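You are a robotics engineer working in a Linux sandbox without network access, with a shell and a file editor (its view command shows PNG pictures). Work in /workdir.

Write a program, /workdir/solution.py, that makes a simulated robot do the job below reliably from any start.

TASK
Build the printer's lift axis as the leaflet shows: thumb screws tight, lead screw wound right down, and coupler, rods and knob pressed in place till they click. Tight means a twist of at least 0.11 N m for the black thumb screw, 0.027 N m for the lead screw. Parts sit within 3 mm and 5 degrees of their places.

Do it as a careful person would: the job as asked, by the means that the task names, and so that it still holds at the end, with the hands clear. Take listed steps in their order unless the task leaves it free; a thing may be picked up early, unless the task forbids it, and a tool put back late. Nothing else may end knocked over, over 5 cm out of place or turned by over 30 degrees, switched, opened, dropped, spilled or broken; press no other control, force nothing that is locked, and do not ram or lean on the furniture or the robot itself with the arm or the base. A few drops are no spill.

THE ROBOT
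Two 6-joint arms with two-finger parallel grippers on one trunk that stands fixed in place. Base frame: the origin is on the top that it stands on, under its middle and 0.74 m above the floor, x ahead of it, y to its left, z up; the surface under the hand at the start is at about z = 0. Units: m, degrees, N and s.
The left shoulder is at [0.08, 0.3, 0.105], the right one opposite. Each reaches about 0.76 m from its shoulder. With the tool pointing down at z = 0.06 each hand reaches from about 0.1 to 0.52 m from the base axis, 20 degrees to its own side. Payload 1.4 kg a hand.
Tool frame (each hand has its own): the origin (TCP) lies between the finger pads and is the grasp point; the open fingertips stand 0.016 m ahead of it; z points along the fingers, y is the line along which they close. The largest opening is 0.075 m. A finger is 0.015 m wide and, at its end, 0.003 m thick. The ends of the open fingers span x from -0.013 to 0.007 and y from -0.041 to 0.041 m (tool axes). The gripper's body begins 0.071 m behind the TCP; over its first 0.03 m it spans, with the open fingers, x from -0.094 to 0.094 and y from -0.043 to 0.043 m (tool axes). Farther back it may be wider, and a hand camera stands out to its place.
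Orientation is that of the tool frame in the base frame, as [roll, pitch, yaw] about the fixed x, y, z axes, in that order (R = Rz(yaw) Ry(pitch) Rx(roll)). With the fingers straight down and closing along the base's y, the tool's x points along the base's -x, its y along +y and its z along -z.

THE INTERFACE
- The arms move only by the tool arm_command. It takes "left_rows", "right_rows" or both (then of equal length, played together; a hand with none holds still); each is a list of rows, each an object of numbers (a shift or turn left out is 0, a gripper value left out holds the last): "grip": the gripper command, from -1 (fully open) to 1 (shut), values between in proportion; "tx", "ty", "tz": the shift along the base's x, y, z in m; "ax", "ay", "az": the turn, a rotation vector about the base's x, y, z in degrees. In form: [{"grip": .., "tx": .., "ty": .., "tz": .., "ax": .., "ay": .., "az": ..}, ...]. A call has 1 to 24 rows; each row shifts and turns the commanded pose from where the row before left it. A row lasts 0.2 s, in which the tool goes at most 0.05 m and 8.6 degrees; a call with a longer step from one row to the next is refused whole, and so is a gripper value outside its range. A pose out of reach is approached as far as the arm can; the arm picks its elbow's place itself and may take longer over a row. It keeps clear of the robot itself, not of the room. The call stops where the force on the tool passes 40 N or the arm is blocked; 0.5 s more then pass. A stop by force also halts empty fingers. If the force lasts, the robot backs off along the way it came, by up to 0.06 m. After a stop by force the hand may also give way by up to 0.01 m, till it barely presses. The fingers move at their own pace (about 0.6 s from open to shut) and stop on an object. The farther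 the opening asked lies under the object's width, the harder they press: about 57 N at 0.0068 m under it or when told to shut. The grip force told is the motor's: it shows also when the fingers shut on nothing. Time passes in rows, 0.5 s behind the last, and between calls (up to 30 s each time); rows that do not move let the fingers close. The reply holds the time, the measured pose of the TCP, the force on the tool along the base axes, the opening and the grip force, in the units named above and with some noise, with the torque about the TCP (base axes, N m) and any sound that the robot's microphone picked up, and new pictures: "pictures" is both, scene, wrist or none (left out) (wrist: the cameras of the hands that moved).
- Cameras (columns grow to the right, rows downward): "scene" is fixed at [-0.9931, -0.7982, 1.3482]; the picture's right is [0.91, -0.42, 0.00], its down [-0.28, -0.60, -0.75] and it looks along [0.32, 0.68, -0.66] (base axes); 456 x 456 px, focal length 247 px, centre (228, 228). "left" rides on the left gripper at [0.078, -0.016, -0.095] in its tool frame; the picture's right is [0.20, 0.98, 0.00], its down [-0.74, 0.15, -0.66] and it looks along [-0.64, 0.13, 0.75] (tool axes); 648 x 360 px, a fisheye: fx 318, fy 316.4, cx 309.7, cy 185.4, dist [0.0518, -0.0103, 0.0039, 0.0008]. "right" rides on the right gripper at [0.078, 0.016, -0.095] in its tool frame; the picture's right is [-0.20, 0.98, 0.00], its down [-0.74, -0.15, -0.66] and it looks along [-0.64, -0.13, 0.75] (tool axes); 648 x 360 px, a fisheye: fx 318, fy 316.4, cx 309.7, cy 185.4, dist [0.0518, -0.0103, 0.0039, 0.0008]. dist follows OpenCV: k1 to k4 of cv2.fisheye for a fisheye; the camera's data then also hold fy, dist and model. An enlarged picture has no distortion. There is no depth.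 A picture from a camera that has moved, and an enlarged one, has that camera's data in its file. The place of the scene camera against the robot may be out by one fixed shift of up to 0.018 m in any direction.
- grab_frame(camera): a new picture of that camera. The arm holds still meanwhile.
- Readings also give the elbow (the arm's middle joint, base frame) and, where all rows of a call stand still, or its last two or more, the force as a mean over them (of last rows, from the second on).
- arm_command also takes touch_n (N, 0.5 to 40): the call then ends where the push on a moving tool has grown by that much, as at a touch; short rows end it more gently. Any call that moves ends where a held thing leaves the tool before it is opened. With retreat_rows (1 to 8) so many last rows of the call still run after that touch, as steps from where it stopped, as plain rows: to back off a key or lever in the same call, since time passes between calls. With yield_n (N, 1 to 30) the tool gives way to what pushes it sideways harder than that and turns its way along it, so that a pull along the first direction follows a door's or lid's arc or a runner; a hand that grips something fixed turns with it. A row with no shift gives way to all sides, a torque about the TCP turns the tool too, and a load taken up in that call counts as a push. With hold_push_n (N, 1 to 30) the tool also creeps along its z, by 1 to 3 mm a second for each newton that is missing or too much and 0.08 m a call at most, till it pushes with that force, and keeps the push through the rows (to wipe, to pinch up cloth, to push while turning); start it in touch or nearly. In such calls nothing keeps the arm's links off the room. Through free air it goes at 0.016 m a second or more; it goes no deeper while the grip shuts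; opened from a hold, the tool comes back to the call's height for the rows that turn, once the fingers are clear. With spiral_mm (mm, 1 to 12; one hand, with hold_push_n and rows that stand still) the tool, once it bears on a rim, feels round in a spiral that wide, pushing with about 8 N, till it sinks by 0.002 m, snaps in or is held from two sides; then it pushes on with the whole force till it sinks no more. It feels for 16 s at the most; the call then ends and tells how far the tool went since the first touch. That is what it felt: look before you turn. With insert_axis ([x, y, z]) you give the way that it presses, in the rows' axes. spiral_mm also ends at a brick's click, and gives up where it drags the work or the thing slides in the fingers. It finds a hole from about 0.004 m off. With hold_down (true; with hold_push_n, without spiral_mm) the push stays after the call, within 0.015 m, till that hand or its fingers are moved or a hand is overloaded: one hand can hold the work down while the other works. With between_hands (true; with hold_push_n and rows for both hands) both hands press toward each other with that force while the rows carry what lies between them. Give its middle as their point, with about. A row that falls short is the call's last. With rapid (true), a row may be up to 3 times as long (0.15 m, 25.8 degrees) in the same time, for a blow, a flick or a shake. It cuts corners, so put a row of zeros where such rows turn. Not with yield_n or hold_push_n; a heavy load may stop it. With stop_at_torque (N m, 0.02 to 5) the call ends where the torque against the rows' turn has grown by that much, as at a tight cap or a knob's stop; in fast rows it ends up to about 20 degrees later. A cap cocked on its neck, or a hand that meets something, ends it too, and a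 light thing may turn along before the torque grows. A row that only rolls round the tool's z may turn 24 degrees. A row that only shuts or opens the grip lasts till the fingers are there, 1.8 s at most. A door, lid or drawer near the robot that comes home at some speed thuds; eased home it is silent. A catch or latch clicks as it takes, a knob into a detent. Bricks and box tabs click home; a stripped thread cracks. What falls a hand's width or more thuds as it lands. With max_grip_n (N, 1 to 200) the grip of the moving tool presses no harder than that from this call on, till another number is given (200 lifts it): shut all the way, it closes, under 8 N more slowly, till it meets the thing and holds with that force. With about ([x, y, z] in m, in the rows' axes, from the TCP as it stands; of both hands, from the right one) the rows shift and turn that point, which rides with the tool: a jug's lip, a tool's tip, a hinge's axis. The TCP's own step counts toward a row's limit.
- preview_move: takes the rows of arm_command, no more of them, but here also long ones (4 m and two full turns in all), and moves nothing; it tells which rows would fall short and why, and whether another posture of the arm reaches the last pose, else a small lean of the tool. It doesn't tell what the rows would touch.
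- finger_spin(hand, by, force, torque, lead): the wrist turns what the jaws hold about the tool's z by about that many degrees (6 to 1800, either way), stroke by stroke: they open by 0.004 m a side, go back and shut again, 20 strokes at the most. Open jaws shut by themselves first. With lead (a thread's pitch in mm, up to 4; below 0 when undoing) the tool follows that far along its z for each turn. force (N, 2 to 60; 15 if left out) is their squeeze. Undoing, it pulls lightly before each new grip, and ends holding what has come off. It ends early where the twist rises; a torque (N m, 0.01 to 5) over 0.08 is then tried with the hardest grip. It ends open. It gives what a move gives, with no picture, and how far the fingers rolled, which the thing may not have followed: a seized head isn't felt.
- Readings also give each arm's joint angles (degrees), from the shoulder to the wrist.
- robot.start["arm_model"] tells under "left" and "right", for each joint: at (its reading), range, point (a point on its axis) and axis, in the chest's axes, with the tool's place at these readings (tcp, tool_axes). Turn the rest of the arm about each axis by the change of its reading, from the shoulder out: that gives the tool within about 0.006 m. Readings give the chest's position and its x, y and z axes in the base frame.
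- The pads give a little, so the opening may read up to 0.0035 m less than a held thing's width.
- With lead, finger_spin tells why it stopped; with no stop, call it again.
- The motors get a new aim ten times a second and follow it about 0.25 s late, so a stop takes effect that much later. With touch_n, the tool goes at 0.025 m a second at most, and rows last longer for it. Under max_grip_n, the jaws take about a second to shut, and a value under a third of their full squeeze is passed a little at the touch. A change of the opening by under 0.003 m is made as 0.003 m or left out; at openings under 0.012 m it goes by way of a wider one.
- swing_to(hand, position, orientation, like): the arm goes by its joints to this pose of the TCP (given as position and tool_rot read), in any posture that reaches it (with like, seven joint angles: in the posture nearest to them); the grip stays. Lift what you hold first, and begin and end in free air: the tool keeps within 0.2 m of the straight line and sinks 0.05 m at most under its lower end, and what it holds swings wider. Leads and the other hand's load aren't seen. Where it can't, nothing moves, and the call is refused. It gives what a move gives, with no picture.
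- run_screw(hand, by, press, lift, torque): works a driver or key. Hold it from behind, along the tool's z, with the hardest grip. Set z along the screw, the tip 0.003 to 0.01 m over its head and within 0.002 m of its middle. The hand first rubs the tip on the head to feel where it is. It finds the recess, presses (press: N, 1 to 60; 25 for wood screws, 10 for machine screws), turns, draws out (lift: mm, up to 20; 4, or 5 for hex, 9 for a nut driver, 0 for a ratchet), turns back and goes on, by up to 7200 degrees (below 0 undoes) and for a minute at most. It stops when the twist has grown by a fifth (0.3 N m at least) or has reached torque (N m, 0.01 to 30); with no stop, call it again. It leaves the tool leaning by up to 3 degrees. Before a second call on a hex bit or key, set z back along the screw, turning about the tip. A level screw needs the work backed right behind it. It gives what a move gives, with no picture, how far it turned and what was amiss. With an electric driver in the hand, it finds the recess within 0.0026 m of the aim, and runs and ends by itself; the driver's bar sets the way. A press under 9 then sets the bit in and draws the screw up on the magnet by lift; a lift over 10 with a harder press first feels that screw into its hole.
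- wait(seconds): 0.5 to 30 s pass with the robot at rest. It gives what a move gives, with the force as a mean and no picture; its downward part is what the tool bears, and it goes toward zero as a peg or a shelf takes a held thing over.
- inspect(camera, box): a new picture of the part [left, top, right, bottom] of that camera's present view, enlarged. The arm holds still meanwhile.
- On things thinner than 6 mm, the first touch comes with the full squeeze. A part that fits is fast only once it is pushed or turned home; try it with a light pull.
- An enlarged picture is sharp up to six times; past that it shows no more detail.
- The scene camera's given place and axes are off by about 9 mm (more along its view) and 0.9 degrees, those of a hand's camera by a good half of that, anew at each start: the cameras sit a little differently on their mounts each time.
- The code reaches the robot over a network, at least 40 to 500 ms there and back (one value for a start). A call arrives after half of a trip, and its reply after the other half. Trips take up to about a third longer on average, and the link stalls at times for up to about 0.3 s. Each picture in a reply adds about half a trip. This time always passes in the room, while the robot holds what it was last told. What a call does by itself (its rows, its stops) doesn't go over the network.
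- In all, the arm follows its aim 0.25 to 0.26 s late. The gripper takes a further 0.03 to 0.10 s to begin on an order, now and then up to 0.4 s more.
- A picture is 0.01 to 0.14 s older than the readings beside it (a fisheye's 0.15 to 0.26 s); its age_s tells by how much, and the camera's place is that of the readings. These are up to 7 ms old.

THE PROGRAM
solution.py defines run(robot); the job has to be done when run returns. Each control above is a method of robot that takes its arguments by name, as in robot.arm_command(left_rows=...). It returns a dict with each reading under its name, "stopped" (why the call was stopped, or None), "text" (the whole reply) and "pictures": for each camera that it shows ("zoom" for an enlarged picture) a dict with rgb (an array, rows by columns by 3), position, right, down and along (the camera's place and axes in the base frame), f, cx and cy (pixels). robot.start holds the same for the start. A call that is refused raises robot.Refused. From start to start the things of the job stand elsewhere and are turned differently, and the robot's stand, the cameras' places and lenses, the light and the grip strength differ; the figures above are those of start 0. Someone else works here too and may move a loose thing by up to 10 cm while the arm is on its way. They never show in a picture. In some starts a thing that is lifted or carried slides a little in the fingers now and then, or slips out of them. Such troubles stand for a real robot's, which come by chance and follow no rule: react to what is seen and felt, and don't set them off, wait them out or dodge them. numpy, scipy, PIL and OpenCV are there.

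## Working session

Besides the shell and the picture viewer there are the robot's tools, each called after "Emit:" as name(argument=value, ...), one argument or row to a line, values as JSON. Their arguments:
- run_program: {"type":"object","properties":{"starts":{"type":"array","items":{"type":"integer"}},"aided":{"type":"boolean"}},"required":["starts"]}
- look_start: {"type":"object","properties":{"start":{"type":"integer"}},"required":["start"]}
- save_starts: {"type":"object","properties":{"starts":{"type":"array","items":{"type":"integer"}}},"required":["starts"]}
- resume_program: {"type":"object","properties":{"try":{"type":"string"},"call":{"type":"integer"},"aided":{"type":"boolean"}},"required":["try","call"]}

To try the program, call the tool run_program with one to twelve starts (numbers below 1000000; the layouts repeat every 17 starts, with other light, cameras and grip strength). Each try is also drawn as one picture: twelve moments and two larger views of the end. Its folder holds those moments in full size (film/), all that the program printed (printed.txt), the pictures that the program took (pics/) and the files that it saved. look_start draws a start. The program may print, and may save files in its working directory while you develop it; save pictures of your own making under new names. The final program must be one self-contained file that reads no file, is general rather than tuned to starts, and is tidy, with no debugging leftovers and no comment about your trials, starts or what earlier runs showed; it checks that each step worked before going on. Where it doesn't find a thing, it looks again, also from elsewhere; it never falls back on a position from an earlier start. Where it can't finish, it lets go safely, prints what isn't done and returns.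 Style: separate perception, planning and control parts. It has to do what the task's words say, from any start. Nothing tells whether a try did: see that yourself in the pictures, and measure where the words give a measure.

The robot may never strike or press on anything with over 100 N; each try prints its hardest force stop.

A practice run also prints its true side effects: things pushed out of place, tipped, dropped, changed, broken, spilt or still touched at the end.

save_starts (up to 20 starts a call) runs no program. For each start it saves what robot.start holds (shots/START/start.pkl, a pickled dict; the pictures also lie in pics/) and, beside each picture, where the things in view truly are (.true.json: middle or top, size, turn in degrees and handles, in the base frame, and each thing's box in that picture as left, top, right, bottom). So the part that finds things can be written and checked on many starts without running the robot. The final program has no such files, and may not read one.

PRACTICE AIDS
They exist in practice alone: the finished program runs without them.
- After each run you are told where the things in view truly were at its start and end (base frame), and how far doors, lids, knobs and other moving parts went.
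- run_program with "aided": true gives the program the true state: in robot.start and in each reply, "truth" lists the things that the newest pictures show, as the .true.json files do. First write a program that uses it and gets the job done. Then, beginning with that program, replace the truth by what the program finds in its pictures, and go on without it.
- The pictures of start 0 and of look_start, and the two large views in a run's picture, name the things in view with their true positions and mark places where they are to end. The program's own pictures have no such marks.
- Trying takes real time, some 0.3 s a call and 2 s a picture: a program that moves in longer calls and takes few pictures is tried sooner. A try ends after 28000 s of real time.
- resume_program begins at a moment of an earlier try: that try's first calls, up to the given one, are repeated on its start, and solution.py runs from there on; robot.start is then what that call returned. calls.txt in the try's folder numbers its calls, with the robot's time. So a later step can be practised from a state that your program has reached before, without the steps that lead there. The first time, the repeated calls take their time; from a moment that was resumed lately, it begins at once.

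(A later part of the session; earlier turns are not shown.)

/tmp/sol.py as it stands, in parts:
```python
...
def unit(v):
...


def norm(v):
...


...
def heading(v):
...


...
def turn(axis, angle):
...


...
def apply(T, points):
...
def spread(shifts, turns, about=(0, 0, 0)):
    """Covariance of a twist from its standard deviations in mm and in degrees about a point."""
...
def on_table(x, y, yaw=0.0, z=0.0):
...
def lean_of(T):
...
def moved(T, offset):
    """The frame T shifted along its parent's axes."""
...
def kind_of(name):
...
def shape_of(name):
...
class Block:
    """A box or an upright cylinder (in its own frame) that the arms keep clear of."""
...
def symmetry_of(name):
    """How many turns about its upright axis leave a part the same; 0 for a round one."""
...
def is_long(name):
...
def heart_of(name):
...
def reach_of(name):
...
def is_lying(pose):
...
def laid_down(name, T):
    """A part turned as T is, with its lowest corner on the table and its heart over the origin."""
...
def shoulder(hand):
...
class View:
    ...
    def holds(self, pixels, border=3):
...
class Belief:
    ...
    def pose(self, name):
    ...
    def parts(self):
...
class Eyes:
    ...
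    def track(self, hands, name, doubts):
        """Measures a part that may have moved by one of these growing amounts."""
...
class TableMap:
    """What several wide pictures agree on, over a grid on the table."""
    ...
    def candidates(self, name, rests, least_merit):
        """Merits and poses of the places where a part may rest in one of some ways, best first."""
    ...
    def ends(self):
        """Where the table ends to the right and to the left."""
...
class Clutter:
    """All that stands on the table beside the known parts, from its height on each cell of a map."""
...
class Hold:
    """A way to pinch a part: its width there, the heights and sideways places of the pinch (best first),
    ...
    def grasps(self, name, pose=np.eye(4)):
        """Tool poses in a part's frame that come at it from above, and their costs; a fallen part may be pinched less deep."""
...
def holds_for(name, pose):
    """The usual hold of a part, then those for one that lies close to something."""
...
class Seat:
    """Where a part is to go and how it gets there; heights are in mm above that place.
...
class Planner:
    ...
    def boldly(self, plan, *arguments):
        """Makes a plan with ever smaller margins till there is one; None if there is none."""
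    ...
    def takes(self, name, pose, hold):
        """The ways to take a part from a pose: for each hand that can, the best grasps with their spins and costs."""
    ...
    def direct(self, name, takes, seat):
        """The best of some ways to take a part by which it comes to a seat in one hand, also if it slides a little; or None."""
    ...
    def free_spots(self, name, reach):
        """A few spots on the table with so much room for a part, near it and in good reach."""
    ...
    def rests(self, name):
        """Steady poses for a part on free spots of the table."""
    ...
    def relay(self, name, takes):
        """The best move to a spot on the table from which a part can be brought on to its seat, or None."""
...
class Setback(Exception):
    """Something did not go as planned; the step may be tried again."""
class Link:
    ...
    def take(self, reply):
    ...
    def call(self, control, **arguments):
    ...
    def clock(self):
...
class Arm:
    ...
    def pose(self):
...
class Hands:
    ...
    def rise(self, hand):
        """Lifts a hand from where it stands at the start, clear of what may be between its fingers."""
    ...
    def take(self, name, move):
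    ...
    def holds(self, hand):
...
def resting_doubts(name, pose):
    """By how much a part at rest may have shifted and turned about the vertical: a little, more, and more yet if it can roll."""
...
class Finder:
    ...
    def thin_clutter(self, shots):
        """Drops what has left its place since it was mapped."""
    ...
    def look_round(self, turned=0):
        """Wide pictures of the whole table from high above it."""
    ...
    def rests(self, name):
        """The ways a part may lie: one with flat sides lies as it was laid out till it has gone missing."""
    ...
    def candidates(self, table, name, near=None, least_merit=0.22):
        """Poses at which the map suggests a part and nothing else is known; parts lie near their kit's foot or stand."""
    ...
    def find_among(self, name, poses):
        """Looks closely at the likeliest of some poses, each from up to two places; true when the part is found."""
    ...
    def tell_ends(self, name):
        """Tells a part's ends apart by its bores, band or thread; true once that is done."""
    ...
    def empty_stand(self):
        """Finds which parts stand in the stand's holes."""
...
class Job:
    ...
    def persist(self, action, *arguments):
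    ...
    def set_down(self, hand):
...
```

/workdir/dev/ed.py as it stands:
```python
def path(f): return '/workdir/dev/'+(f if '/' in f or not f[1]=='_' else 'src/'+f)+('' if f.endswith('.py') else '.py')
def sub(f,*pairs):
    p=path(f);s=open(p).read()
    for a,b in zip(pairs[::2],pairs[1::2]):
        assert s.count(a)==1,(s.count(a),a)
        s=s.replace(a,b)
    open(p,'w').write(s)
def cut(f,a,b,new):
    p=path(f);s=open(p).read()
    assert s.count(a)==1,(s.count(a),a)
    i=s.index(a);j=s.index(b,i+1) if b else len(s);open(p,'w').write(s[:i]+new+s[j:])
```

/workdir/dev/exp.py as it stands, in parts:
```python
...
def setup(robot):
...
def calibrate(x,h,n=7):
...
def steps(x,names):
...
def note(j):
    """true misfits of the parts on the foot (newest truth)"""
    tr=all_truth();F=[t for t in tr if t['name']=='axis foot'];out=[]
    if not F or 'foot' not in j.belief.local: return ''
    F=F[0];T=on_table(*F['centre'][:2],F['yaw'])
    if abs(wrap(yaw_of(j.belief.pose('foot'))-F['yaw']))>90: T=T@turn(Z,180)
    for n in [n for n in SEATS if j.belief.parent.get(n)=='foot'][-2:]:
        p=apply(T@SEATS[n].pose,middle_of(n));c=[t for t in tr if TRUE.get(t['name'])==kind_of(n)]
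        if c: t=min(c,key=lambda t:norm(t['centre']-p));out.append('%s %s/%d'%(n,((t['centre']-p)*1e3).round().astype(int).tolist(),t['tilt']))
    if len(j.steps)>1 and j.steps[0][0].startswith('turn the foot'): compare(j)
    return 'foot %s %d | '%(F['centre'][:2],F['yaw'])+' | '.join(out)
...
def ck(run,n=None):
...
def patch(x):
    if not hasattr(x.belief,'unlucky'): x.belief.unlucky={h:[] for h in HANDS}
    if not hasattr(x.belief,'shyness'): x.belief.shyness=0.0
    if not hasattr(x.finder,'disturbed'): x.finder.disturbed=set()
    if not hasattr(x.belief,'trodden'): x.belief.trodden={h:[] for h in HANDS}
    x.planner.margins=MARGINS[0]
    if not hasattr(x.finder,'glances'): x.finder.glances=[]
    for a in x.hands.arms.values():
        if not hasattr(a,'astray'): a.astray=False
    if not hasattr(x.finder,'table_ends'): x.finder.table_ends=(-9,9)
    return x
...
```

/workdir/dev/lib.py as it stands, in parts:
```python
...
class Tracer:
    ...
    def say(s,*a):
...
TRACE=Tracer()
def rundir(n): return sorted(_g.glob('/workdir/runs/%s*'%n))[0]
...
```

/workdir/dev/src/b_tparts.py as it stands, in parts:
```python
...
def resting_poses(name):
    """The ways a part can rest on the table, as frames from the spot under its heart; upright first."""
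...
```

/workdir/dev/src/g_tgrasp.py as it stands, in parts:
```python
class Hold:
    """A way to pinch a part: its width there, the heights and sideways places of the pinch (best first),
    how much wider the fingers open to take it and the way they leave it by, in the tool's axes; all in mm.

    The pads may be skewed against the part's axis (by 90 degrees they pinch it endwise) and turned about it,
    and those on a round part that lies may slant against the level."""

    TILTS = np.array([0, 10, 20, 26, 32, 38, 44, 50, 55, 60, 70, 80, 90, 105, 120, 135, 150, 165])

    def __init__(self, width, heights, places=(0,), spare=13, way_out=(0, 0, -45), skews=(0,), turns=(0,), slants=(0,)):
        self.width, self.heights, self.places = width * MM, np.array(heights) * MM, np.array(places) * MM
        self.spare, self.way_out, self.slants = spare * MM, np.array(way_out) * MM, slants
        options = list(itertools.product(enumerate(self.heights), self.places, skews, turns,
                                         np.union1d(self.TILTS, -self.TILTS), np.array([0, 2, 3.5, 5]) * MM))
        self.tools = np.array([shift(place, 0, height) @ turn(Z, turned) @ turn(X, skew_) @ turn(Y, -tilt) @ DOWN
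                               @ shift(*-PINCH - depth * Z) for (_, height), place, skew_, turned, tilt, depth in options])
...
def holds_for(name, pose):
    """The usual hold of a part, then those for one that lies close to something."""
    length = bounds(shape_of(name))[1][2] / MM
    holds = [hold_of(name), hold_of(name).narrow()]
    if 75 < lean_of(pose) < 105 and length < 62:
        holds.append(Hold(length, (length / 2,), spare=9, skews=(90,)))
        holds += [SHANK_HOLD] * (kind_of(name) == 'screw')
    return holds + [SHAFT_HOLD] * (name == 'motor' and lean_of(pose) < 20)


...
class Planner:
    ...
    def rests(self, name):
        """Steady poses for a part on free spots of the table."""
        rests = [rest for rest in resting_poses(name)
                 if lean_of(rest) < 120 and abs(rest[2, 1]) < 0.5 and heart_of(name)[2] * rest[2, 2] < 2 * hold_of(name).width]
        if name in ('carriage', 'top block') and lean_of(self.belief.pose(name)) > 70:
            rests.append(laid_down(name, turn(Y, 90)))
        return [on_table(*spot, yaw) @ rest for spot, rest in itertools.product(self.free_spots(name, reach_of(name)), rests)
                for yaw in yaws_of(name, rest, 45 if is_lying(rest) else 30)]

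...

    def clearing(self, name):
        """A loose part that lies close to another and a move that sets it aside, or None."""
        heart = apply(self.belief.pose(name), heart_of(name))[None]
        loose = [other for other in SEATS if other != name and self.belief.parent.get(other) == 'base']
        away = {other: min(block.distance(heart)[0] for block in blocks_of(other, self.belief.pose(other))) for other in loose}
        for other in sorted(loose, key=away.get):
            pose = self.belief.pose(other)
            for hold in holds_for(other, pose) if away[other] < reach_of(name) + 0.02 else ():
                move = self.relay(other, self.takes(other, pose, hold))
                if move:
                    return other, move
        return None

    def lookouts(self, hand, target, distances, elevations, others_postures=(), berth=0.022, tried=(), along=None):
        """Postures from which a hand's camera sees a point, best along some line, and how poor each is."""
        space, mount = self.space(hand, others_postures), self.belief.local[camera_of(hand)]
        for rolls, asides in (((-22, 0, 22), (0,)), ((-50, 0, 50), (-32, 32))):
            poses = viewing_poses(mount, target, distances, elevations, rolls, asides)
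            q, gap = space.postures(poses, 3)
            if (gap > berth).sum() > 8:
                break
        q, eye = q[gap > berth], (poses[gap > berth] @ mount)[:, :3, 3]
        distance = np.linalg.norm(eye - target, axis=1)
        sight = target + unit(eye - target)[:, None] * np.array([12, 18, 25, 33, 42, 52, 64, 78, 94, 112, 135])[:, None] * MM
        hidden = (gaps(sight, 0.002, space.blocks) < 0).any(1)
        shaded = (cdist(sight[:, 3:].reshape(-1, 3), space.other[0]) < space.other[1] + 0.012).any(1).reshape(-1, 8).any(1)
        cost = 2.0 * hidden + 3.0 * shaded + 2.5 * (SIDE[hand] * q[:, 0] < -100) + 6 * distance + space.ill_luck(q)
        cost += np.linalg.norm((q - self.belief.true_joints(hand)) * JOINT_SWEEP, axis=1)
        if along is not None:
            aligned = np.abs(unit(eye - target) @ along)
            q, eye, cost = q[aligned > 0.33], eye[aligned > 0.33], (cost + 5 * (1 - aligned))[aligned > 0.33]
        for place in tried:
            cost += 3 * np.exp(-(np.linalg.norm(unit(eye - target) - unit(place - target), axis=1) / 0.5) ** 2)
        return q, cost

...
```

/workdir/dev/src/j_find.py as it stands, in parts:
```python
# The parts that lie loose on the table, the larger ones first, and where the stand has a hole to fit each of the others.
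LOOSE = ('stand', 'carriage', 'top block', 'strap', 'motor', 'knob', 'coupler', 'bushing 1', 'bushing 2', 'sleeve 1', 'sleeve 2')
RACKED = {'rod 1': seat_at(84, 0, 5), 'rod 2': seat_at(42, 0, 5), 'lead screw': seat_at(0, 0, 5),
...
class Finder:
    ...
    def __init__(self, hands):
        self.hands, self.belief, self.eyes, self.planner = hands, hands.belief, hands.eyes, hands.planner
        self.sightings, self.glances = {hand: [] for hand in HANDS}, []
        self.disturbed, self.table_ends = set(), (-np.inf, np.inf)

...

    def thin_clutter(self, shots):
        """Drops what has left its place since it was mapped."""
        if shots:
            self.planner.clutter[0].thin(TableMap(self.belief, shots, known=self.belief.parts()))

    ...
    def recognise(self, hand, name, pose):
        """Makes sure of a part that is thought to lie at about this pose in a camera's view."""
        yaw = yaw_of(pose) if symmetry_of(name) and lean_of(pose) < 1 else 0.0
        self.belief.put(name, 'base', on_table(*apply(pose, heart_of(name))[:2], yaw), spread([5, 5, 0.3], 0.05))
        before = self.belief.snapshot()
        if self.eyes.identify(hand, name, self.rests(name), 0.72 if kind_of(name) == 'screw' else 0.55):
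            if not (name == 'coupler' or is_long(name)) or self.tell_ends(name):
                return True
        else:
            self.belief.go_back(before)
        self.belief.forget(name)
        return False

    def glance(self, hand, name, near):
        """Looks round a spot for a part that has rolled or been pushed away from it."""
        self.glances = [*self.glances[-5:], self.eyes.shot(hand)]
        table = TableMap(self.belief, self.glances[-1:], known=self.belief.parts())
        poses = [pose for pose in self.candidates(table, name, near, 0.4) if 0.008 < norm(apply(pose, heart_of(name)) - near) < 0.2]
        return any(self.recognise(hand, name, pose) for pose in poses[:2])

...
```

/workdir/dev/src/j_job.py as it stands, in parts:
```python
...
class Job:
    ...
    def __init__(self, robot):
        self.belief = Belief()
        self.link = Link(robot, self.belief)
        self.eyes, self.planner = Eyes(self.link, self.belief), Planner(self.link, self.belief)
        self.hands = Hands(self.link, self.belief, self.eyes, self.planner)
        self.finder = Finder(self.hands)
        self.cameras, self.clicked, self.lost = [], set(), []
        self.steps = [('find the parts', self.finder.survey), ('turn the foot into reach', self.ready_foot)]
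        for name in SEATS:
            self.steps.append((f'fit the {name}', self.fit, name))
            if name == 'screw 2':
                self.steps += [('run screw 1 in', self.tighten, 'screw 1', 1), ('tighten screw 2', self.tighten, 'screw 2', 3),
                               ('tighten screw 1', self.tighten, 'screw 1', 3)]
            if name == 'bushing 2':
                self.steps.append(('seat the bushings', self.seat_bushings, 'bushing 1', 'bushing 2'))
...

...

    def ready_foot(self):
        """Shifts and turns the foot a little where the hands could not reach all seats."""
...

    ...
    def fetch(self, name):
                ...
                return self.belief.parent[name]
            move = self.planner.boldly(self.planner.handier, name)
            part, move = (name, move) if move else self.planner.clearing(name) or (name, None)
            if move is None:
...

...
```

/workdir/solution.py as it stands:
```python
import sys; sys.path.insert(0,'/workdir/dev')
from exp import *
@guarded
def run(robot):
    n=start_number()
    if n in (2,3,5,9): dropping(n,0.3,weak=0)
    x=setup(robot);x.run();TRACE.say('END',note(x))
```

```bash
cd /workdir/dev; grep -E "identify" ../runs/055_start5/log.txt | tail -2 | cut -c1-160; sed -n 95,161p src/b_tparts.py; cat > t1.py <<'E'
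from exp import *
x=ck('055_start5');b=x.belief;p=x.planner
for r in resting_poses('screw 2'): print(round(lean_of(r)),r[:3,3].round(4))
rest=[r for r in resting_poses('screw 2') if lean_of(r)>170][0]
for spot in [(0.483,-0.407),(0.3,-0.4)]:
  b.put('screw 2','base',on_table(*spot,0)@rest,spread(1,1))
  for hold in holds_for('screw 2',b.pose('screw 2')):
    t0=time.time();tk=p.takes('screw 2',b.pose('screw 2'),hold);print(len(hold.grasps('screw 2',b.pose('screw 2'))[0]),[(h,len(g),sorted(set(round(180-lean_of(u)) for u in g))) for h,_,g,_,c in tk]);m=p.relay('screw 2',tk);print(m and m.cost,time.time()-t0)
E
python3 t1.py
```

```text
[119 208] identify name=screw 2 merits=[(0.9, 90, -57), (0.89, 90, -56), (0.87, 75, -44), (0.84, 75, -49)]
[281 501] identify name=screw 2 merits=[(0.81, 180, 180), (0.81, 180, 180), (0.81, 180, 180), (0.8, 180, 180)]
SYMMETRY = {'foot': 2, 'motor': 4, 'strap': 2, 'carriage': 2, 'top block': 2, 'stand': 2}


def symmetry_of(name):
    """How many turns about its upright axis leave a part the same; 0 for a round one."""
    return SYMMETRY.get(kind_of(name), 0)


def roughness_of(name):
    """How far a part's outline strays from its model; knurled ones stray more."""
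    return (0.4 if kind_of(name) in ('screw', 'knob') else 0.2) * MM


def top_of(name):
    return bounds(shape_of(name))[1] * Z


def is_long(name):
    return top_of(name)[2] > 0.1


def end_for_end(name):
    return shift(*top_of(name)) @ turn(Y, 180)


def main_solid(name):
    return max(shape_of(name), key=lambda solid: np.prod(np.subtract(*bounds([solid])[::-1])))


def heart_of(name):
    return sum(bounds([main_solid(name)])) / 2


def reach_of(name):
    return float(np.linalg.norm(corners_of(shape_of(name)) - heart_of(name), axis=1).max())


def is_lying(pose):
    return 30 < lean_of(pose) < 150


def yaws_of(name, rest, step_):
    """Turns about the vertical, so many degrees apart, that tell a part's poses in one way of resting apart."""
    if is_lying(rest):
        return np.arange(0, 360, step_)
    return np.arange(0, 360 / symmetry_of(name), step_) if symmetry_of(name) else np.zeros(1)


TUMBLES = {'motor': [(Y, 90)], 'strap': [(X, 90)], 'carriage': [(X, 90), (Y, 180)], 'top block': [(X, 90), (Y, 180)]}


def laid_down(name, T):
    """A part turned as T is, with its lowest corner on the table and its heart over the origin."""
    return moved(T, -np.r_[apply(T, heart_of(name))[:2], apply(T, corners_of(shape_of(name)))[:, 2].min()])


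def resting_poses(name):
    """The ways a part can rest on the table, as frames from the spot under its heart; upright first."""
    if symmetry_of(name):
        return [np.eye(4)] + [laid_down(name, turn(*tumble)) for tumble in TUMBLES.get(name, ())]
    profile = np.array([(side * s.circle[2], z) for s in shape_of(name) for side in (-1, 1) for z in (s.z0, s.z1)])
    hull, poses = ConvexHull(profile), []
    for (out, up, offset), (a, b) in zip(hull.equations, hull.simplices):
        if out > -1e-6 and norm(profile[a] - profile[b]) > max(0.008, 0.3 * -offset, 0.1 * np.ptp(profile[:, 1])):
            T = shift(z=-offset) @ turn(Y, np.degrees(np.arctan2(out, -up)))
            poses.append(moved(T, -apply(T, heart_of(name)) * [1, 1, 0]))
    return [T for T in sorted(poses, key=lean_of) if lean_of(T) < 150 or kind_of(name) != 'sleeve']
75 [-0.0255  0.      0.0023]
90 [-0.0265  0.      0.0082]
180 [-0.     0.     0.032]
24 [('right', 2, [165])]
None 0.31944775581359863
24 [('right', 2, [165])]
None 0.34837818145751953
24 [('right', 2, [165])]
None 0.3392977714538574
24 [('right', 2, [165])]
None 0.37085413932800293
```

```bash
cd /workdir/dev; cat > e1.py <<'E'
from ed import *
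sub('g_tgrasp','''        holds += [SHANK_HOLD] * (kind_of(name) == 'screw')
    return holds + [SHAFT_HOLD] * (name == 'motor' and lean_of(pose) < 20)
''','''    if kind_of(name) == 'screw' and lean_of(pose) > 75:
        holds.append(SHANK_HOLD)
    return holds + [SHAFT_HOLD] * (name == 'motor' and lean_of(pose) < 20)
''')
cut('g_tgrasp','''        for other in sorted(loose, key=away.get):''','''    def lookouts''','''        for other in sorted(loose, key=away.get):
            move = away[other] < reach_of(name) + 0.02 and self.removal(other)
            if move:
                return other, move
        return None

''')
sub('g_tgrasp','''    def clearing(self''','''    def removal(self, name):
        """A move that brings a part to a free spot in good reach, or None."""
        pose = self.belief.pose(name)
        return next(filter(None, (self.relay(name, self.takes(name, pose, hold)) for hold in holds_for(name, pose))), None)

    def clearing(self''')
cut('j_find','''        self.sightings, self.glances =''','''    def thin_clutter''','''        self.sightings, self.shots, self.glances, self.table = {hand: [] for hand in HANDS}, [], [], None
        self.disturbed, self.rolling, self.table_ends = set(), {}, (-np.inf, np.inf)

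    def survey(self):
        """Learns the arms' errors and roughly what stands where, and finds the stand and its parts."""
        for hand in HANDS:
            self.hands.rise(hand)
        self.shots = self.look_round()
        if 'foot' not in self.belief.local:
            self.shots += self.look_round(-12)
        if 'foot' not in self.belief.local:
            raise Setback('the foot is not to be seen')
        for hand in HANDS:
            self.calibrate(hand, 4)
        self.table = TableMap(self.belief, self.shots, known=['foot'])
        for name in ('stand', *LOOSE):
            for pose in self.candidates(self.table, name)[:1]:
                self.belief.put(name, 'base', pose, spread(5, 5))
        self.map_clutter()
        for hand in HANDS:
            self.calibrate(hand, 8)
        self.table = TableMap(self.belief, self.shots, known=['foot'])
        self.table_ends = self.table.ends()
        self.pin_down(['stand'])
        self.empty_stand()
        self.seek(RACKED)

    def take_stock(self):
        """Finds the loose parts exactly, and maps what else stands on the table."""
        self.pin_down(LOOSE)
        self.seek(SEATS)
        if not set(SEATS) <= set(self.belief.local):
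            self.shots = self.look_round()
            self.table = TableMap(self.belief, self.shots, known=['foot'])
            self.seek(SEATS)
        self.map_clutter()
        TRACE('survey', shots=self.shots)
        self.shots, self.table = [], None

    def pin_down(self, names):
        """Looks closely at those of some parts that are roughly known, from left to right."""
        for name in sorted(set(names) & set(self.belief.parts()), key=lambda name: -self.belief.pose(name)[1, 3]):
            self.find_among(name, self.candidates(self.table, name, self.belief.pose(name)[:3, 3]))

    def seek(self, names):
        """Looks for those of some parts that are not yet known."""
        for name in names:
            if name not in self.belief.local:
                self.find_among(name, self.candidates(self.table, name))

    def map_clutter(self):
        """Takes all but the known parts as clutter, and the room above the stand too till its long parts are known."""
        self.planner.clutter = [Clutter(TableMap(self.belief, self.shots, known=self.belief.parts()))]
        self.thin_clutter(self.glances)
        if 'stand' in self.belief.local and not any(is_long(name) for name in self.belief.parts()):
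            self.planner.clutter.append(Block(self.belief.pose('stand'), (0.11, 0.022, 0.18)))

''')
sub('j_find',"LOOSE = ('stand', 'carriage'","LOOSE = ('carriage'",
'''            if not (name == 'coupler' or is_long(name)) or self.tell_ends(name):
''','''            self.note_rolling(hand, name)
            if not (name == 'coupler' or is_long(name)) or self.tell_ends(name):
''',
'''    def glance(self''','''    def note_rolling(self, hand, name):
        """Looks a second time at a round part that lies, and notes its speed if it rolls."""
        before, then = self.belief.pose(name), self.link.clock()
        self.rolling.pop(name, None)
        if is_lying(before) and not symmetry_of(name):
            self.link.call('wait', seconds=2.5)
            if self.eyes.track([hand], name, resting_doubts(name, before)[1:]):
                across = unit(np.cross(before[:3, 2], Z))
                way = apply(self.belief.pose(name) - before, heart_of(name)) @ across
                TRACE('roll', name=name, way=way * 1e3, took=self.link.clock() - then)
                if abs(way) > 0.0008:
                    self.rolling[name] = across * way / (self.link.clock() - then), self.link.clock()

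    def anticipate(self, name):
        """Takes a rolling part to lie where it will be when a hand gets to it."""
        if name in self.rolling:
            speed, seen = self.rolling.pop(name)
            pose = moved(self.belief.pose(name), speed * min(90, self.link.clock() + 15 - seen))
            self.belief.put(name, 'base', pose, resting_doubts(name, pose)[1])

    def glance(self''',
'''        self.hands, self.belief, self.eyes, self.planner = hands, hands.belief, hands.eyes, hands.planner
''','''        self.hands, self.link, self.belief, self.eyes, self.planner = hands, hands.link, hands.belief, hands.eyes, hands.planner
''')
sub('j_job','''        self.steps = [('find the parts', self.finder.survey), ('turn the foot into reach', self.ready_foot)]
''','''        self.steps = [('survey the table', self.finder.survey), ('catch what rolls from the stand', self.catch_rolling),
                      ('find the loose parts', self.finder.take_stock), ('catch what rolls', self.catch_rolling),
                      ('turn the foot into reach', self.ready_foot)]
''',
'''    def ready_foot(self''','''    def catch_rolling(self):
        """Brings the parts that roll to rest, first the one that is farthest from the shoulders."""
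        if self.finder.rolling and self.finder.shots:
            self.finder.map_clutter()
        away = {name: min(norm(self.belief.pose(name)[:3, 3] - shoulder(hand)) for hand in HANDS) for name in self.finder.rolling}
        for name in sorted(away, key=away.get, reverse=True):
            self.persist(self.bring_to_rest, name)

    def bring_to_rest(self, name):
        if self.belief.parent[name] in HANDS:
            return self.set_down(self.belief.parent[name])
        self.finder.anticipate(name)
        move = self.planner.boldly(self.planner.removal, name)
        TRACE('move', name=name, hand=move and move.hand, cost=move and move.cost, at=self.belief.pose(name)[:3, 3], relay=move and move.seat.pose[:3, 3].round(3).tolist())
        if move:
            self.hands.take(name, move)
            self.put(move.hand, name, move.seat)

    def ready_foot(self''',
'''            move = self.planner.boldly(self.planner.handier, name)
''','''            self.finder.anticipate(name)
            move = self.planner.boldly(self.planner.handier, name)
''')
sub('./exp','''    if not hasattr(x.finder,'glances')''','''    if not hasattr(x.finder,'rolling'): x.finder.rolling={};x.finder.link=x.link;x.finder.shots=[]
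    if not hasattr(x.finder,'glances')''')
E
python3 e1.py; cat > chains.py <<'E'
"""for each part and way of resting: does a chain of moves reach the seat?"""
from exp import *
import glob
run=sys.argv[1];rng=np.random.default_rng(int(sys.argv[2]));only=sys.argv[3:]
for f in sorted(glob.glob(rundir(run)+'/*.ck')):
    x=ck(run,f.split('/')[-1][:-3]);t=x.steps[0][0]
    if not t.startswith('fit the') or t.endswith('1') or only and not any(o in t for o in only): continue
    name=t[8:];b=x.belief;p=x.planner;out=[]
    for rest in resting_poses(name):
        spots=p.free_spots(name,reach_of(name));spot=spots[rng.integers(len(spots))]+rng.uniform(-.01,.01,2)
        b.put(name,'base',on_table(*spot,rng.uniform(0,360))@rest,spread(1,1));t0=time.time();ch=[]
        for k in range(4):
            m=p.boldly(p.transfer,name)
            if m is None: ch.append('NONE');break
            if m.seat is SEATS[name]: ch.append('seat');break
            ch.append(round(lean_of(m.seat.pose)));b.put(name,'base',m.seat.pose,spread(1,1))
        else: ch.append('LOOP')
        out.append('%d>%s %.0fs'%(lean_of(rest),'>'.join(map(str,ch)),time.time()-t0))
    print(name,' | '.join(out),flush=True)
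E
(python3 chains.py 055_start12 0 > /tmp/c0 2>&1 &  python3 chains.py 055_start9 1 > /tmp/c1 2>&1; wait); cat /tmp/c0 /tmp/c1
```

```text
motor 0>seat 0s | 90>seat 0s
strap 0>seat 0s | 90>NONE 3s
screw 2 74>seat 0s | 90>75>seat 13s | 180>NONE 82s
coupler 0>seat 0s | 90>seat 0s | 180>NONE 17s
rod 2 89>seat 0s
sleeve 2 0>seat 1s | 90>90>seat 48s
carriage 0>seat 0s | 90>NONE 5s | 180>90>seat 9s
bushing 2 0>seat 0s | 78>seat 1s | 90>78>seat 17s | 180>NONE 9s
lead screw 90>seat 4s
top block 0>0>seat 3s | 90>90>seat 2s | 180>90>seat 4s
knob 0>seat 0s | 90>90>seat 9s | 180>NONE 20s
motor 0>seat 0s | 90>0>seat 5s
strap 0>seat 0s | 90>NONE 3s
screw 2 74>seat 0s | 90>seat 0s | 180>NONE 85s
coupler 0>seat 0s | 90>seat 0s | 180>NONE 17s
rod 2 89>seat 0s
sleeve 2 0>seat 1s | 90>seat 2s
carriage 0>seat 0s | 90>90>seat 4s | 180>90>seat 11s
bushing 2 0>seat 0s | 78>seat 1s | 90>seat 0s | 180>NONE 16s
lead screw 90>seat 6s
top block 0>seat 0s | 90>90>seat 4s | 180>90>seat 4s
knob 0>seat 0s | 90>seat 0s | 180>NONE 17s
```

```bash
cd /workdir/dev; sed -n 1,45p src/b_tparts.py | grep -vE "^$|^#"; cat > t1.py <<'E'
from exp import *
import glob
run='055_start9'
for f in sorted(glob.glob(rundir(run)+'/*.ck')):
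    x=ck(run,f.split('/')[-1][:-3]);t=x.steps[0][0];name=t[8:];b=x.belief;p=x.planner
    if name not in ('strap','screw 2','coupler','bushing 2','knob') or not t.startswith('fit'): continue
    rest=resting_poses(name)[-1];spot=p.free_spots(name,reach_of(name))[-2]
    b.put(name,'base',on_table(*spot,20)@rest,spread(1,1));pose=b.pose(name);print(name,spot,round(lean_of(rest)))
    for hold in holds_for(name,pose)[::2]:
        tk=p.takes(name,pose,hold)
        print('  ',hold.width,[(h,sorted(set((round(np.degrees(np.arctan2(*(pose@s@u)[2,[0,2]]*[1,-1])))) for u,s in zip(g,sp)))) for h,_,g,sp,c in tk],end=' ')
        for fall in (0,10,24):
            ms=[p.direct(name,tk,Seat(via,parent='base',fall=fall)) for via in p.rests(name)[::7]];print(fall,sum(m is not None for m in ms),'/',len(ms),end='; ')
        print()
E
python3 t1.py
```

```text
def bar(colour, z0, z1, holes=()):
    return Solid(octagon(116, 34, 8), z0, z1, colour, holes=holes, bevel=0.7)
POST_Y, ROD_X = 31.0, 42.0
RIPPLE, THREAD_END = 2 * MM, 94.5 * MM
SHAPES = {
    'foot': [Solid(octagon(150, 86, 6), 2, 8, 'dark', bevel=0.7),
             Solid(octagon(116, 54.2, 8), 8, 28, 'teal', bevel=0.7,
                   holes=[octagon(42.7, 42.7, 3.5), disc(10.1, ROD_X), disc(10.1, -ROD_X)]),
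             *(Solid(disc(14, 0, y), 8, 45.4, 'teal', holes=[disc(5.6, 0, y)], bevel=0.7) for y in (POST_Y, -POST_Y))],
    'motor': [Solid(octagon(42, 42, 4), 0, 8.5, 'alloy'), Solid(octagon(41.8, 41.8, 6), 8.5, 29.6, 'dark'),
              Solid(octagon(42, 42, 4), 29.6, 38, 'alloy',
                    holes=[disc(3, x, y) for x in (-15.5, 15.5) for y in (-15.5, 15.5)]),
              Solid(disc(22.3), 38, 40, 'alloy'), Solid(disc(5), 40, 60, 'steel')],
    'strap': [Solid(octagon(78, 34, 7), 0, 8.2, 'orange', bevel=0.7,
                    holes=[disc(22.4), disc(5.2, POST_Y), disc(5.2, -POST_Y)])],
    'screw': [Solid(disc(4.8), 0, 16, 'steel'), Solid(disc(9.8), 16, 21, 'dark'), Solid(disc(16.4), 21, 32, 'dark')],
    'coupler': [Solid(disc(19), 0, 25, 'blue', bevel=0.8, holes=[disc(8.8)], under=[disc(5.6)])],
    'rod': [Solid(disc(10), 0, 159, 'steel', bevel=0.1), Solid(disc(10.05), 159, 167.8, 'dark', bevel=0.1),
            Solid(disc(9.95), 167.8, 168.8, 'steel', bevel=0.1), Solid(disc(7.6), 168.8, 170, 'steel', bevel=0.1)],
    'sleeve': [Solid(disc(20), 0, 60, 'white', holes=[disc(11.8)], under=[disc(11.8)])],
    'carriage': [bar('orange', 0, 16, [disc(14.9, ROD_X), disc(14.9, -ROD_X)]),
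                 Solid(disc(21.5), 16, 20.2, 'gold', holes=[disc(10.3)])],
    'bushing': [Solid(disc(14.8), 0, 15, 'gold'), Solid(disc(21), 15, 24, 'gold', holes=[disc(11.7)])],
    'lead screw': [Solid(disc(8), 0, 135, 'steel')],
    'top block': [bar('teal', 0, 18), Solid(disc(22), 18, 19, 'steel', holes=[disc(8.5)])],
    'knob': [Solid(disc(25.2), 0, 17, 'red', under=[disc(9)])],
    'stand': [Solid(octagon(220, 42, 4), 0, 4.5, 'slate'),
              Solid(octagon(196, 25, 4), 4.5, 25.5, 'slate',
                    holes=[disc(11.5, 84), disc(11.5, 42), disc(9.3), disc(5.4, -42), disc(5.4, -84)])],
}
def kind_of(name):
    return name.rstrip(' 12')
def shape_of(name):
    return SHAPES[kind_of(name)]
def bounds(solids):
strap [0.325 0.075] 90
   0.034 [] 0 0 / 6; 10 0 / 6; 24 0 / 6; 
   0.008199999999999999 [('left', [0, 10, 15, 20, 26, 30, 32, 38])] 0 0 / 6; 10 0 / 6; 24 0 / 6; 
screw 2 [0.325 0.09 ] 180
   0.017 [('left', [-15, 15]), ('right', [-15, 15])] 0 0 / 14; 10 0 / 14; 24 0 / 14; 
   0.0048 [('left', [-45, -30, -15, 15, 30]), ('right', [-45, -30, -15, 15, 30])] 0 0 / 14; 10 0 / 14; 24 1 / 14; 
coupler [0.37 0.  ] 180
   0.019 [('left', [-45, -30, -15, 15, 30]), ('right', [-45, -30, -15, 15, 30])] 0 0 / 8; 10 1 / 8; 24 1 / 8; 
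bushing 2 [ 0.34  -0.135] 180
   0.021 [] 0 0 / 15; 10 0 / 15; 24 0 / 15; 
knob [0.385 0.   ] 180
   0.026000000000000002 [('left', [-45, -30, -15, 15, 30]), ('right', [-45, -30, -15, 15, 30])] 0 0 / 8; 10 2 / 8; 24 2 / 8; 
```

```bash
cd /workdir/dev; cat > e1.py <<'E'
from ed import *
sub('g_tgrasp','''105, 120, 135, 150, 165])''','''105, 120, 135, 142, 150, 165])''',
'''    if kind_of(name) == 'screw' and lean_of(pose) > 75:
        holds.append(SHANK_HOLD)
''','''    if kind_of(name) == 'screw' and lean_of(pose) > 75:
        holds.append(SHANK_HOLD)
    elif is_upside_down(name, pose):
        holds.insert(0, Hold(2 * shape_of(name)[0].circle[2] / MM, (6, 4)))
''',
'''        """Steady poses for a part on free spots of the table."""
''','''        """Steady poses for a part on free spots of the table; one that is upside down is left to tip onto its side."""
''',
'''        return [on_table(*spot, yaw) @ rest for''','''        if is_upside_down(name, self.belief.pose(name)):
            rests = [laid_down(name, turn(Y, 108))]
        return [on_table(*spot, yaw) @ rest for''')
sub('b_tparts','''def yaws_of(''','''def is_upside_down(name, pose):
    """Whether a round part stands on its head."""
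    return not symmetry_of(name) and lean_of(pose) > 150


def yaws_of(''')
sub('./chains',"b.put(name,'base',m.seat.pose,spread(1,1))","P=m.seat.pose;P=on_table(*P[:2,3],heading(P[:2,2]))@[r for r in resting_poses(name) if 85<lean_of(r)<95][0] if 100<lean_of(P)<115 else P;b.put(name,'base',P,spread(1,1))",
"for rest in resting_poses(name):","for rest in resting_poses(name)[-1 if only else 0:]:")
E
python3 e1.py; (python3 chains.py 055_start12 0 'e screw' coupler bushing knob > /tmp/c0 2>&1 &  python3 chains.py 055_start9 1 'e screw' coupler bushing knob > /tmp/c1 2>&1; wait); cat /tmp/c0 /tmp/c1
```

```text
screw 2 180>108>seat 8s
coupler 180>108>seat 2s
bushing 2 180>108>seat 7s
knob 180>108>seat 5s
screw 2 180>108>seat 10s
coupler 180>108>seat 3s
bushing 2 180>108>seat 10s
knob 180>108>seat 5s
```

```bash
cd /workdir/dev; cat > harness.py <<'E'
import sys; sys.path.insert(0,'/workdir/dev')
from exp import *
@guarded
def run(robot):
    x=setup(robot);x.run();TRACE.say('END',note(x))
E
sed -i "s/j.steps\[0\]\[0\].startswith('turn the foot')/j.steps[0][0].startswith('turn the foot')/" exp.py; cp harness.py ../solution.py
```

```text
(no output)
```

Emit:
run_program(
  starts=[59,40,47,17],
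  aided=true,
)

```text
start 59: the program ran to its end; ended at 2042 s after 1236 calls; force stops 0; side effects: none; picture: runs/056_start59/film.png
truly, at the start (base frame, m): axis foot middle [0.288, -0.011, 0.023], turned -166.0 degrees; lift motor middle [0.192, 0.141, 0.03], turned 108.0 degrees; motor strap middle [0.271, 0.264, 0.004], turned -93.0 degrees; stop sleeve middle [0.419, 0.02, 0.03], turned 160.0 degrees; brass bushing middle [0.402, 0.074, 0.012], turned -123.0 degrees; brass bushing middle [0.233, 0.368, 0.012], turned -93.0 degrees; lift carriage middle [0.144, -0.123, 0.01], turned 7.0 degrees; top block middle [0.258, -0.209, 0.009], turned -66.0 degrees; black thumb screw middle [0.485, -0.254, 0.009], turned -49.0 degrees; guide rod middle [0.412, -0.036, 0.09], turned 90.0 degrees; black thumb screw middle [0.493, -0.277, 0.009], turned -42.0 degrees; guide rod middle [0.412, -0.078, 0.09], turned 90.0 degrees; shaft coupler middle [0.456, 0.28, 0.01], turned -139.0 degrees; lead screw middle [0.412, -0.12, 0.073], turned 90.0 degrees; jog knob middle [0.314, 0.139, 0.009], turned 86.0 degrees; filament drive wheel middle [0.38, 0.472, 0.009], turned 90.0 degrees
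truly, at the end (base frame, m): axis foot middle [0.286, -0.01, 0.023], turned -164.0 degrees; motor strap middle [0.286, -0.01, 0.05], turned -164.0 degrees; stop sleeve middle [0.327, 0.002, 0.058], turned -19.0 degrees; lift carriage middle [0.286, -0.01, 0.098], turned 16.0 degrees; top block middle [0.286, -0.01, 0.175], turned 16.0 degrees; guide rod middle [0.327, 0.002, 0.093], turned 61.0 degrees; shaft coupler middle [0.286, -0.01, 0.069], turned -144.0 degrees; lead screw middle [0.286, -0.01, 0.138], turned 91.0 degrees; jog knob middle [0.286, -0.01, 0.202], turned 86.0 degrees; output carrier middle [0.247, 0.485, 0.018], turned -105.0 degrees; output bearing middle [0.317, 0.472, 0.004], turned 90.0 degrees; ring gear middle [0.264, 0.576, 0.015], turned -82.0 degrees; filament drive wheel middle [0.38, 0.472, 0.009], turned 90.0 degrees; gearbox cover middle [0.374, 0.559, 0.007], turned -100.0 degrees; planet carrier middle [0.247, 0.815, 0.014], turned -70.0 degrees
The lift axis is built.

start 40: the program ran to its end; ended at 2318 s after 1516 calls; force stops 0; side effects: none; picture: runs/056_start40/film.png
truly, at the start (base frame, m): axis foot middle [0.184, -0.09, 0.023], turned -54.0 degrees; lift motor middle [0.296, 0.273, 0.03], turned 99.0 degrees; motor strap middle [0.245, 0.173, 0.004], turned -118.0 degrees; stop sleeve middle [0.168, 0.119, 0.03], turned 20.0 degrees; brass bushing middle [0.336, 0.169, 0.012], turned 111.0 degrees; stop sleeve middle [0.406, 0.104, 0.03], turned -149.0 degrees; lift carriage middle [0.279, -0.312, 0.01], turned -80.0 degrees; top block middle [0.333, -0.078, 0.009], turned 45.0 degrees; black thumb screw middle [0.517, -0.299, 0.009], turned 153.0 degrees; guide rod middle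 [0.412, -0.136, 0.09], turned 90.0 degrees; black thumb screw middle [0.424, -0.344, 0.009], turned 10.0 degrees; guide rod middle [0.412, -0.178, 0.09], turned 90.0 degrees; shaft coupler middle [0.303, 0.078, 0.01], turned -147.0 degrees; lead screw middle [0.412, -0.22, 0.073], turned 90.0 degrees; jog knob middle [0.413, 0.221, 0.009], turned 113.0 degrees; filament drive wheel middle [0.38, 0.372, 0.009], turned 90.0 degrees
truly, at the end (base frame, m): axis foot middle [0.19, -0.089, 0.023], turned -62.0 degrees; lift motor middle [0.19, -0.089, 0.038], turned -62.0 degrees; motor strap middle [0.189, -0.089, 0.05], turned -63.0 degrees; stop sleeve middle [0.17, -0.051, 0.058], turned 11.0 degrees; brass bushing middle [0.209, -0.126, 0.101], turned 85.0 degrees; stop sleeve middle [0.209, -0.126, 0.058], turned -144.0 degrees; lift carriage middle [0.19, -0.088, 0.098], turned 118.0 degrees; top block middle [0.19, -0.088, 0.175], turned 118.0 degrees; lead screw middle [0.19, -0.088, 0.138], turned 120.0 degrees; jog knob middle [0.19, -0.088, 0.202], turned 65.0 degrees; ring gear middle [0.264, 0.476, 0.015], turned -82.0 degrees; output bearing middle [0.317, 0.372, 0.004], turned 90.0 degrees; gearbox cover middle [0.374, 0.459, 0.007], turned -100.0 degrees; filament drive wheel middle [0.38, 0.372, 0.009], turned 90.0 degrees; planet carrier middle [0.247, 0.715, 0.014], turned -70.0 degrees; leaflet middle [0.591, 0.6, 0.133], turned -90.0 degrees
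The lift axis is built.

start 47: the program ran to its end; ended at 1946 s after 1243 calls; force stops 0; side effects: none; picture: runs/056_start47/film.png
truly, at the start (base frame, m): axis foot middle [0.242, -0.028, 0.023], turned 42.0 degrees; lift motor middle [0.19, 0.231, 0.03], turned 179.0 degrees; motor strap middle [0.173, 0.136, 0.004], turned -63.0 degrees; stop sleeve middle [0.474, -0.125, 0.03], turned 88.0 degrees; brass bushing middle [0.255, -0.248, 0.012], turned -172.0 degrees; stop sleeve middle [0.264, -0.156, 0.03], turned -161.0 degrees; brass bushing middle [0.392, 0.201, 0.012], turned 0.0 degrees; lift carriage middle [0.21, -0.329, 0.01], turned 4.0 degrees; top block middle [0.341, -0.332, 0.009], turned 74.0 degrees; black thumb screw middle [0.293, -0.209, 0.009], turned -23.0 degrees; guide rod middle [0.412, -0.136, 0.09], turned 90.0 degrees; black thumb screw middle [0.481, -0.367, 0.009], turned -179.0 degrees; guide rod middle [0.412, -0.178, 0.09], turned 90.0 degrees; shaft coupler middle [0.436, -0.005, 0.01], turned -72.0 degrees; lead screw middle [0.412, -0.22, 0.073], turned 90.0 degrees; jog knob middle [0.287, 0.144, 0.009], turned 97.0 degrees
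truly, at the end (base frame, m): axis foot middle [0.242, -0.029, 0.023], turned 40.0 degrees; motor strap middle [0.242, -0.028, 0.05], turned -140.0 degrees; brass bushing middle [0.21, -0.056, 0.101], turned -99.0 degrees; stop sleeve middle [0.275, -0.001, 0.058], turned -136.0 degrees; brass bushing middle [0.275, -0.002, 0.101], turned -39.0 degrees; lift carriage middle [0.242, -0.029, 0.098], turned 40.0 degrees; top block middle [0.242, -0.029, 0.175], turned 40.0 degrees; black thumb screw middle [0.262, -0.052, 0.053], turned -84.0 degrees; lead screw middle [0.242, -0.029, 0.138], turned 116.0 degrees; jog knob middle [0.242, -0.029, 0.202], turned 92.0 degrees; ring gear middle [0.264, 0.476, 0.015], turned -82.0 degrees; output bearing middle [0.317, 0.372, 0.004], turned 90.0 degrees; gearbox cover middle [0.374, 0.459, 0.007], turned -100.0 degrees; filament drive wheel middle [0.38, 0.372, 0.009], turned 90.0 degrees; planet carrier middle [0.247, 0.715, 0.014], turned -70.0 degrees
The lift axis is built.

start 17: the program ran to its end; ended at 2285 s after 1382 calls; force stops 0; side effects: none; picture: runs/056_start17/film.png
truly, at the start (base frame, m): axis foot middle [0.156, 0.019, 0.023], turned -165.0 degrees; lift motor middle [0.309, 0.166, 0.03], turned 72.0 degrees; stop sleeve middle [0.326, 0.059, 0.03], turned -61.0 degrees; stop sleeve middle [0.282, -0.007, 0.03], turned -164.0 degrees; lift carriage middle [0.134, -0.15, 0.01], turned -134.0 degrees; top block middle [0.26, -0.348, 0.009], turned 107.0 degrees; black thumb screw middle [0.379, -0.193, 0.009], turned -34.0 degrees; guide rod middle [0.312, -0.086, 0.09], turned 90.0 degrees; black thumb screw middle [0.36, -0.27, 0.009], turned -49.0 degrees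; guide rod middle [0.312, -0.128, 0.09], turned 90.0 degrees; shaft coupler middle [0.281, 0.059, 0.01], turned 1.0 degrees; lead screw middle [0.312, -0.17, 0.073], turned 90.0 degrees; jog knob middle [0.261, 0.246, 0.009], turned 16.0 degrees; leaflet middle [0.489, 0.155, 0.133], turned -96.0 degrees; filament drive wheel middle [0.28, 0.422, 0.009], turned 90.0 degrees; output bearing middle [0.217, 0.422, 0.004], turned 90.0 degrees
truly, at the end (base frame, m): axis foot middle [0.171, -0.004, 0.023], turned -145.0 degrees; lift motor middle [0.171, -0.005, 0.038], turned 125.0 degrees; brass bushing middle [0.137, -0.029, 0.101], turned 62.0 degrees; lift carriage middle [0.171, -0.004, 0.098], turned -144.0 degrees; top block middle [0.171, -0.005, 0.175], turned -145.0 degrees; lead screw middle [0.171, -0.004, 0.138], turned 110.0 degrees; jog knob middle [0.171, -0.004, 0.202], turned -70.0 degrees; output carrier middle [0.147, 0.435, 0.018], turned -105.0 degrees; ring gear middle [0.164, 0.526, 0.015], turned -82.0 degrees; gearbox cover middle [0.274, 0.509, 0.007], turned -100.0 degrees; leaflet middle [0.491, 0.65, 0.133], turned -90.0 degrees; planet carrier middle [0.147, 0.765, 0.014], turned -70.0 degrees; leaflet middle [0.489, 0.155, 0.133], turned -96.0 degrees
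The lift axis is built.
```

```bash
cd /workdir/dev; python3 hl.py 056 | cut -c1-150 | uniq -f1 -c | cut -c5- | head -70; for s in 59 40 47 17; do grep -E " roll |move name=screw.*at=" ../runs/056_start$s/log.txt | head -8| cut -c1-130; done
```

```text
  1 == 056_start17
  1 [349]  held screw 2 0.29 -> 0.85 [-2, 0, 6, 0, -2, 0]
  1 [350] !! fit the screw 2 : the screw 2 has slid in the fingers put, lower, enter, look]
  1 [908]  held sleeve 2 0.63 -> 0.71 [0, 0, -7, 0, 0, 0]
  1 [909] !! fit the sleeve 2 : the sleeve 2 has slid in the fingers put, lower, enter, look]
  1 [920]  held sleeve 2 0.64 -> 0.84 [-1, 0, 5, 0, 0, 0]
  1 [1033]  held bushing 2 0.76 -> 0.78 [3, 0, -1, 0, -9, -1]
  2 [1034] !! fit the bushing 2 : the bushing 2 has slid in the fingers put, lower, enter, look]
  1 [1131]  held lead screw 0.55 -> 0.57 [1, -1, 2, 0, 1, 1]
  1 [1382 2285] END foot [0.171, -0.004] -145 | top block [0, -1, 0]/0 | knob [0, 0, 0]/0
  1 == 056_start40
  1 [150]  held motor 0.63 -> 0.77 [0, 0, 1, 0, 0, 0]
  1 [1048]  held lead screw 0.63 -> 0.64 [1, -1, -9, 0, -1, 0]
  1 [1051] !! fit the lead screw : a pose is out of reach , glide, line, postures]
  1 [1059]  held lead screw 0.59 -> 0.7 [-2, 0, 0, 0, -3, 0]
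  1 [1060] review name=lead screw pinch=[0.0012 0.0008 0.1335] tilt=16.0364 at=[ 0.195  -0.0801  0.0716] hole=foot
  1 [1061]   reply arm_command {'max_grip_n': 200} None ['heard: thud']
  1 [1067] !! wind the lead screw down : Missing the lead screw is not where it was ind_down, __enter__, look]
  1 [1125]  held lead screw 0.66 -> 0.73 [2, 0, 5, 0, -2, 0]
  1 [1129] !! wind the lead screw down : the lead screw has slid in the fingers put, lower, enter, look]
  1 [1137]  held lead screw 0.59 -> 0.66 [-3, 0, -12, 0, 1, -1]
  1 [1140] review name=lead screw pinch=[-0.0039 -0.0001  0.0693] tilt=88.9488 at=[ 0.1904 -0.0863  0.1398] hole=None
  1 [1149]  held lead screw 0.66 -> 0.72 [-1, 0, -13, 0, 0, 0]
  1 [1235] name=lead screw attempt=5 push=0.0 past=-4.0498 F=
  1 [1292] !! wind the lead screw down : the lead screw does not go in fit, put, lower, enter]
  1 [1300]  held lead screw 0.69 -> 0.71 [-4, 0, -9, 0, 2, -1]
  1 [1301] review name=lead screw pinch=[-0.0034 -0.0002  0.0801] tilt=91.0859 at=[ 0.1917 -0.0848  0.1023] hole=foot
  1 [1437] !! fit the top block : Missing the foot is not where it was put, lower, enter, look]
  1 [1456]  held top block 0.12 -> 0.67 [1, 0, -5, 0, -1, 0]
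  1 [1516 2317] END foot [0.19, -0.089] -62 | top block [0, 1, -1]/0 | knob [0, 1, 0]/0
  1 == 056_start47
  1 [318]  held screw 1 0.39 -> 0.87 [-5, 0, 5, 1, 14, 1]
  1 [319] !! fit the screw 1 : the screw 1 has slid in the fingers put, lower, enter, look]
  1 [1243 1946] END foot [0.242, -0.029] 40 | top block [0, 0, -1]/0 | knob [0, 0, 0]/0
  1 == 056_start59
  1 [268] !! fit the screw 2 : Missing the screw 2 is not where it was fit, fetch, take, grasp]
  1 [826]  held sleeve 2 0.61 -> 0.74 [0, 0, -1, 0, 0, 0]
  1 [1168]  held top block 0.53 -> 0.57 [-1, -1, -1, -1, 1, -1]
  1 [1236 2042] END foot [0.286, -0.01] -164 | top block [0, 0, -1]/0 | knob [0, 0, 0]/0
[81 142] roll name=screw 1 way=0.1443 took=8.6
[92 161] roll name=screw 2 way=0.121 took=5.7
[99 179] roll name=coupler way=-0.0875 took=4.9
[290 476] roll name=screw 2 way=-0.279 took=4.0
[79 133] roll name=screw 1 way=0.014 took=3.9
[92 156] roll name=screw 2 way=-0.2252 took=5.3
[117 198] roll name=coupler way=-0.1893 took=3.6
[1095 1698] roll name=lead screw way=0.2483 took=3.8
[81 130] roll name=screw 1 way=0.1295 took=3.9
[94 158] roll name=screw 2 way=-0.0577 took=7.8
[112 193] roll name=coupler way=1.1416 took=4.5
[83 138] roll name=screw 1 way=-0.0875 took=4.2
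[89 152] roll name=screw 2 way=0.6801 took=7.3
[105 184] roll name=coupler way=0.4274 took=3.7
```

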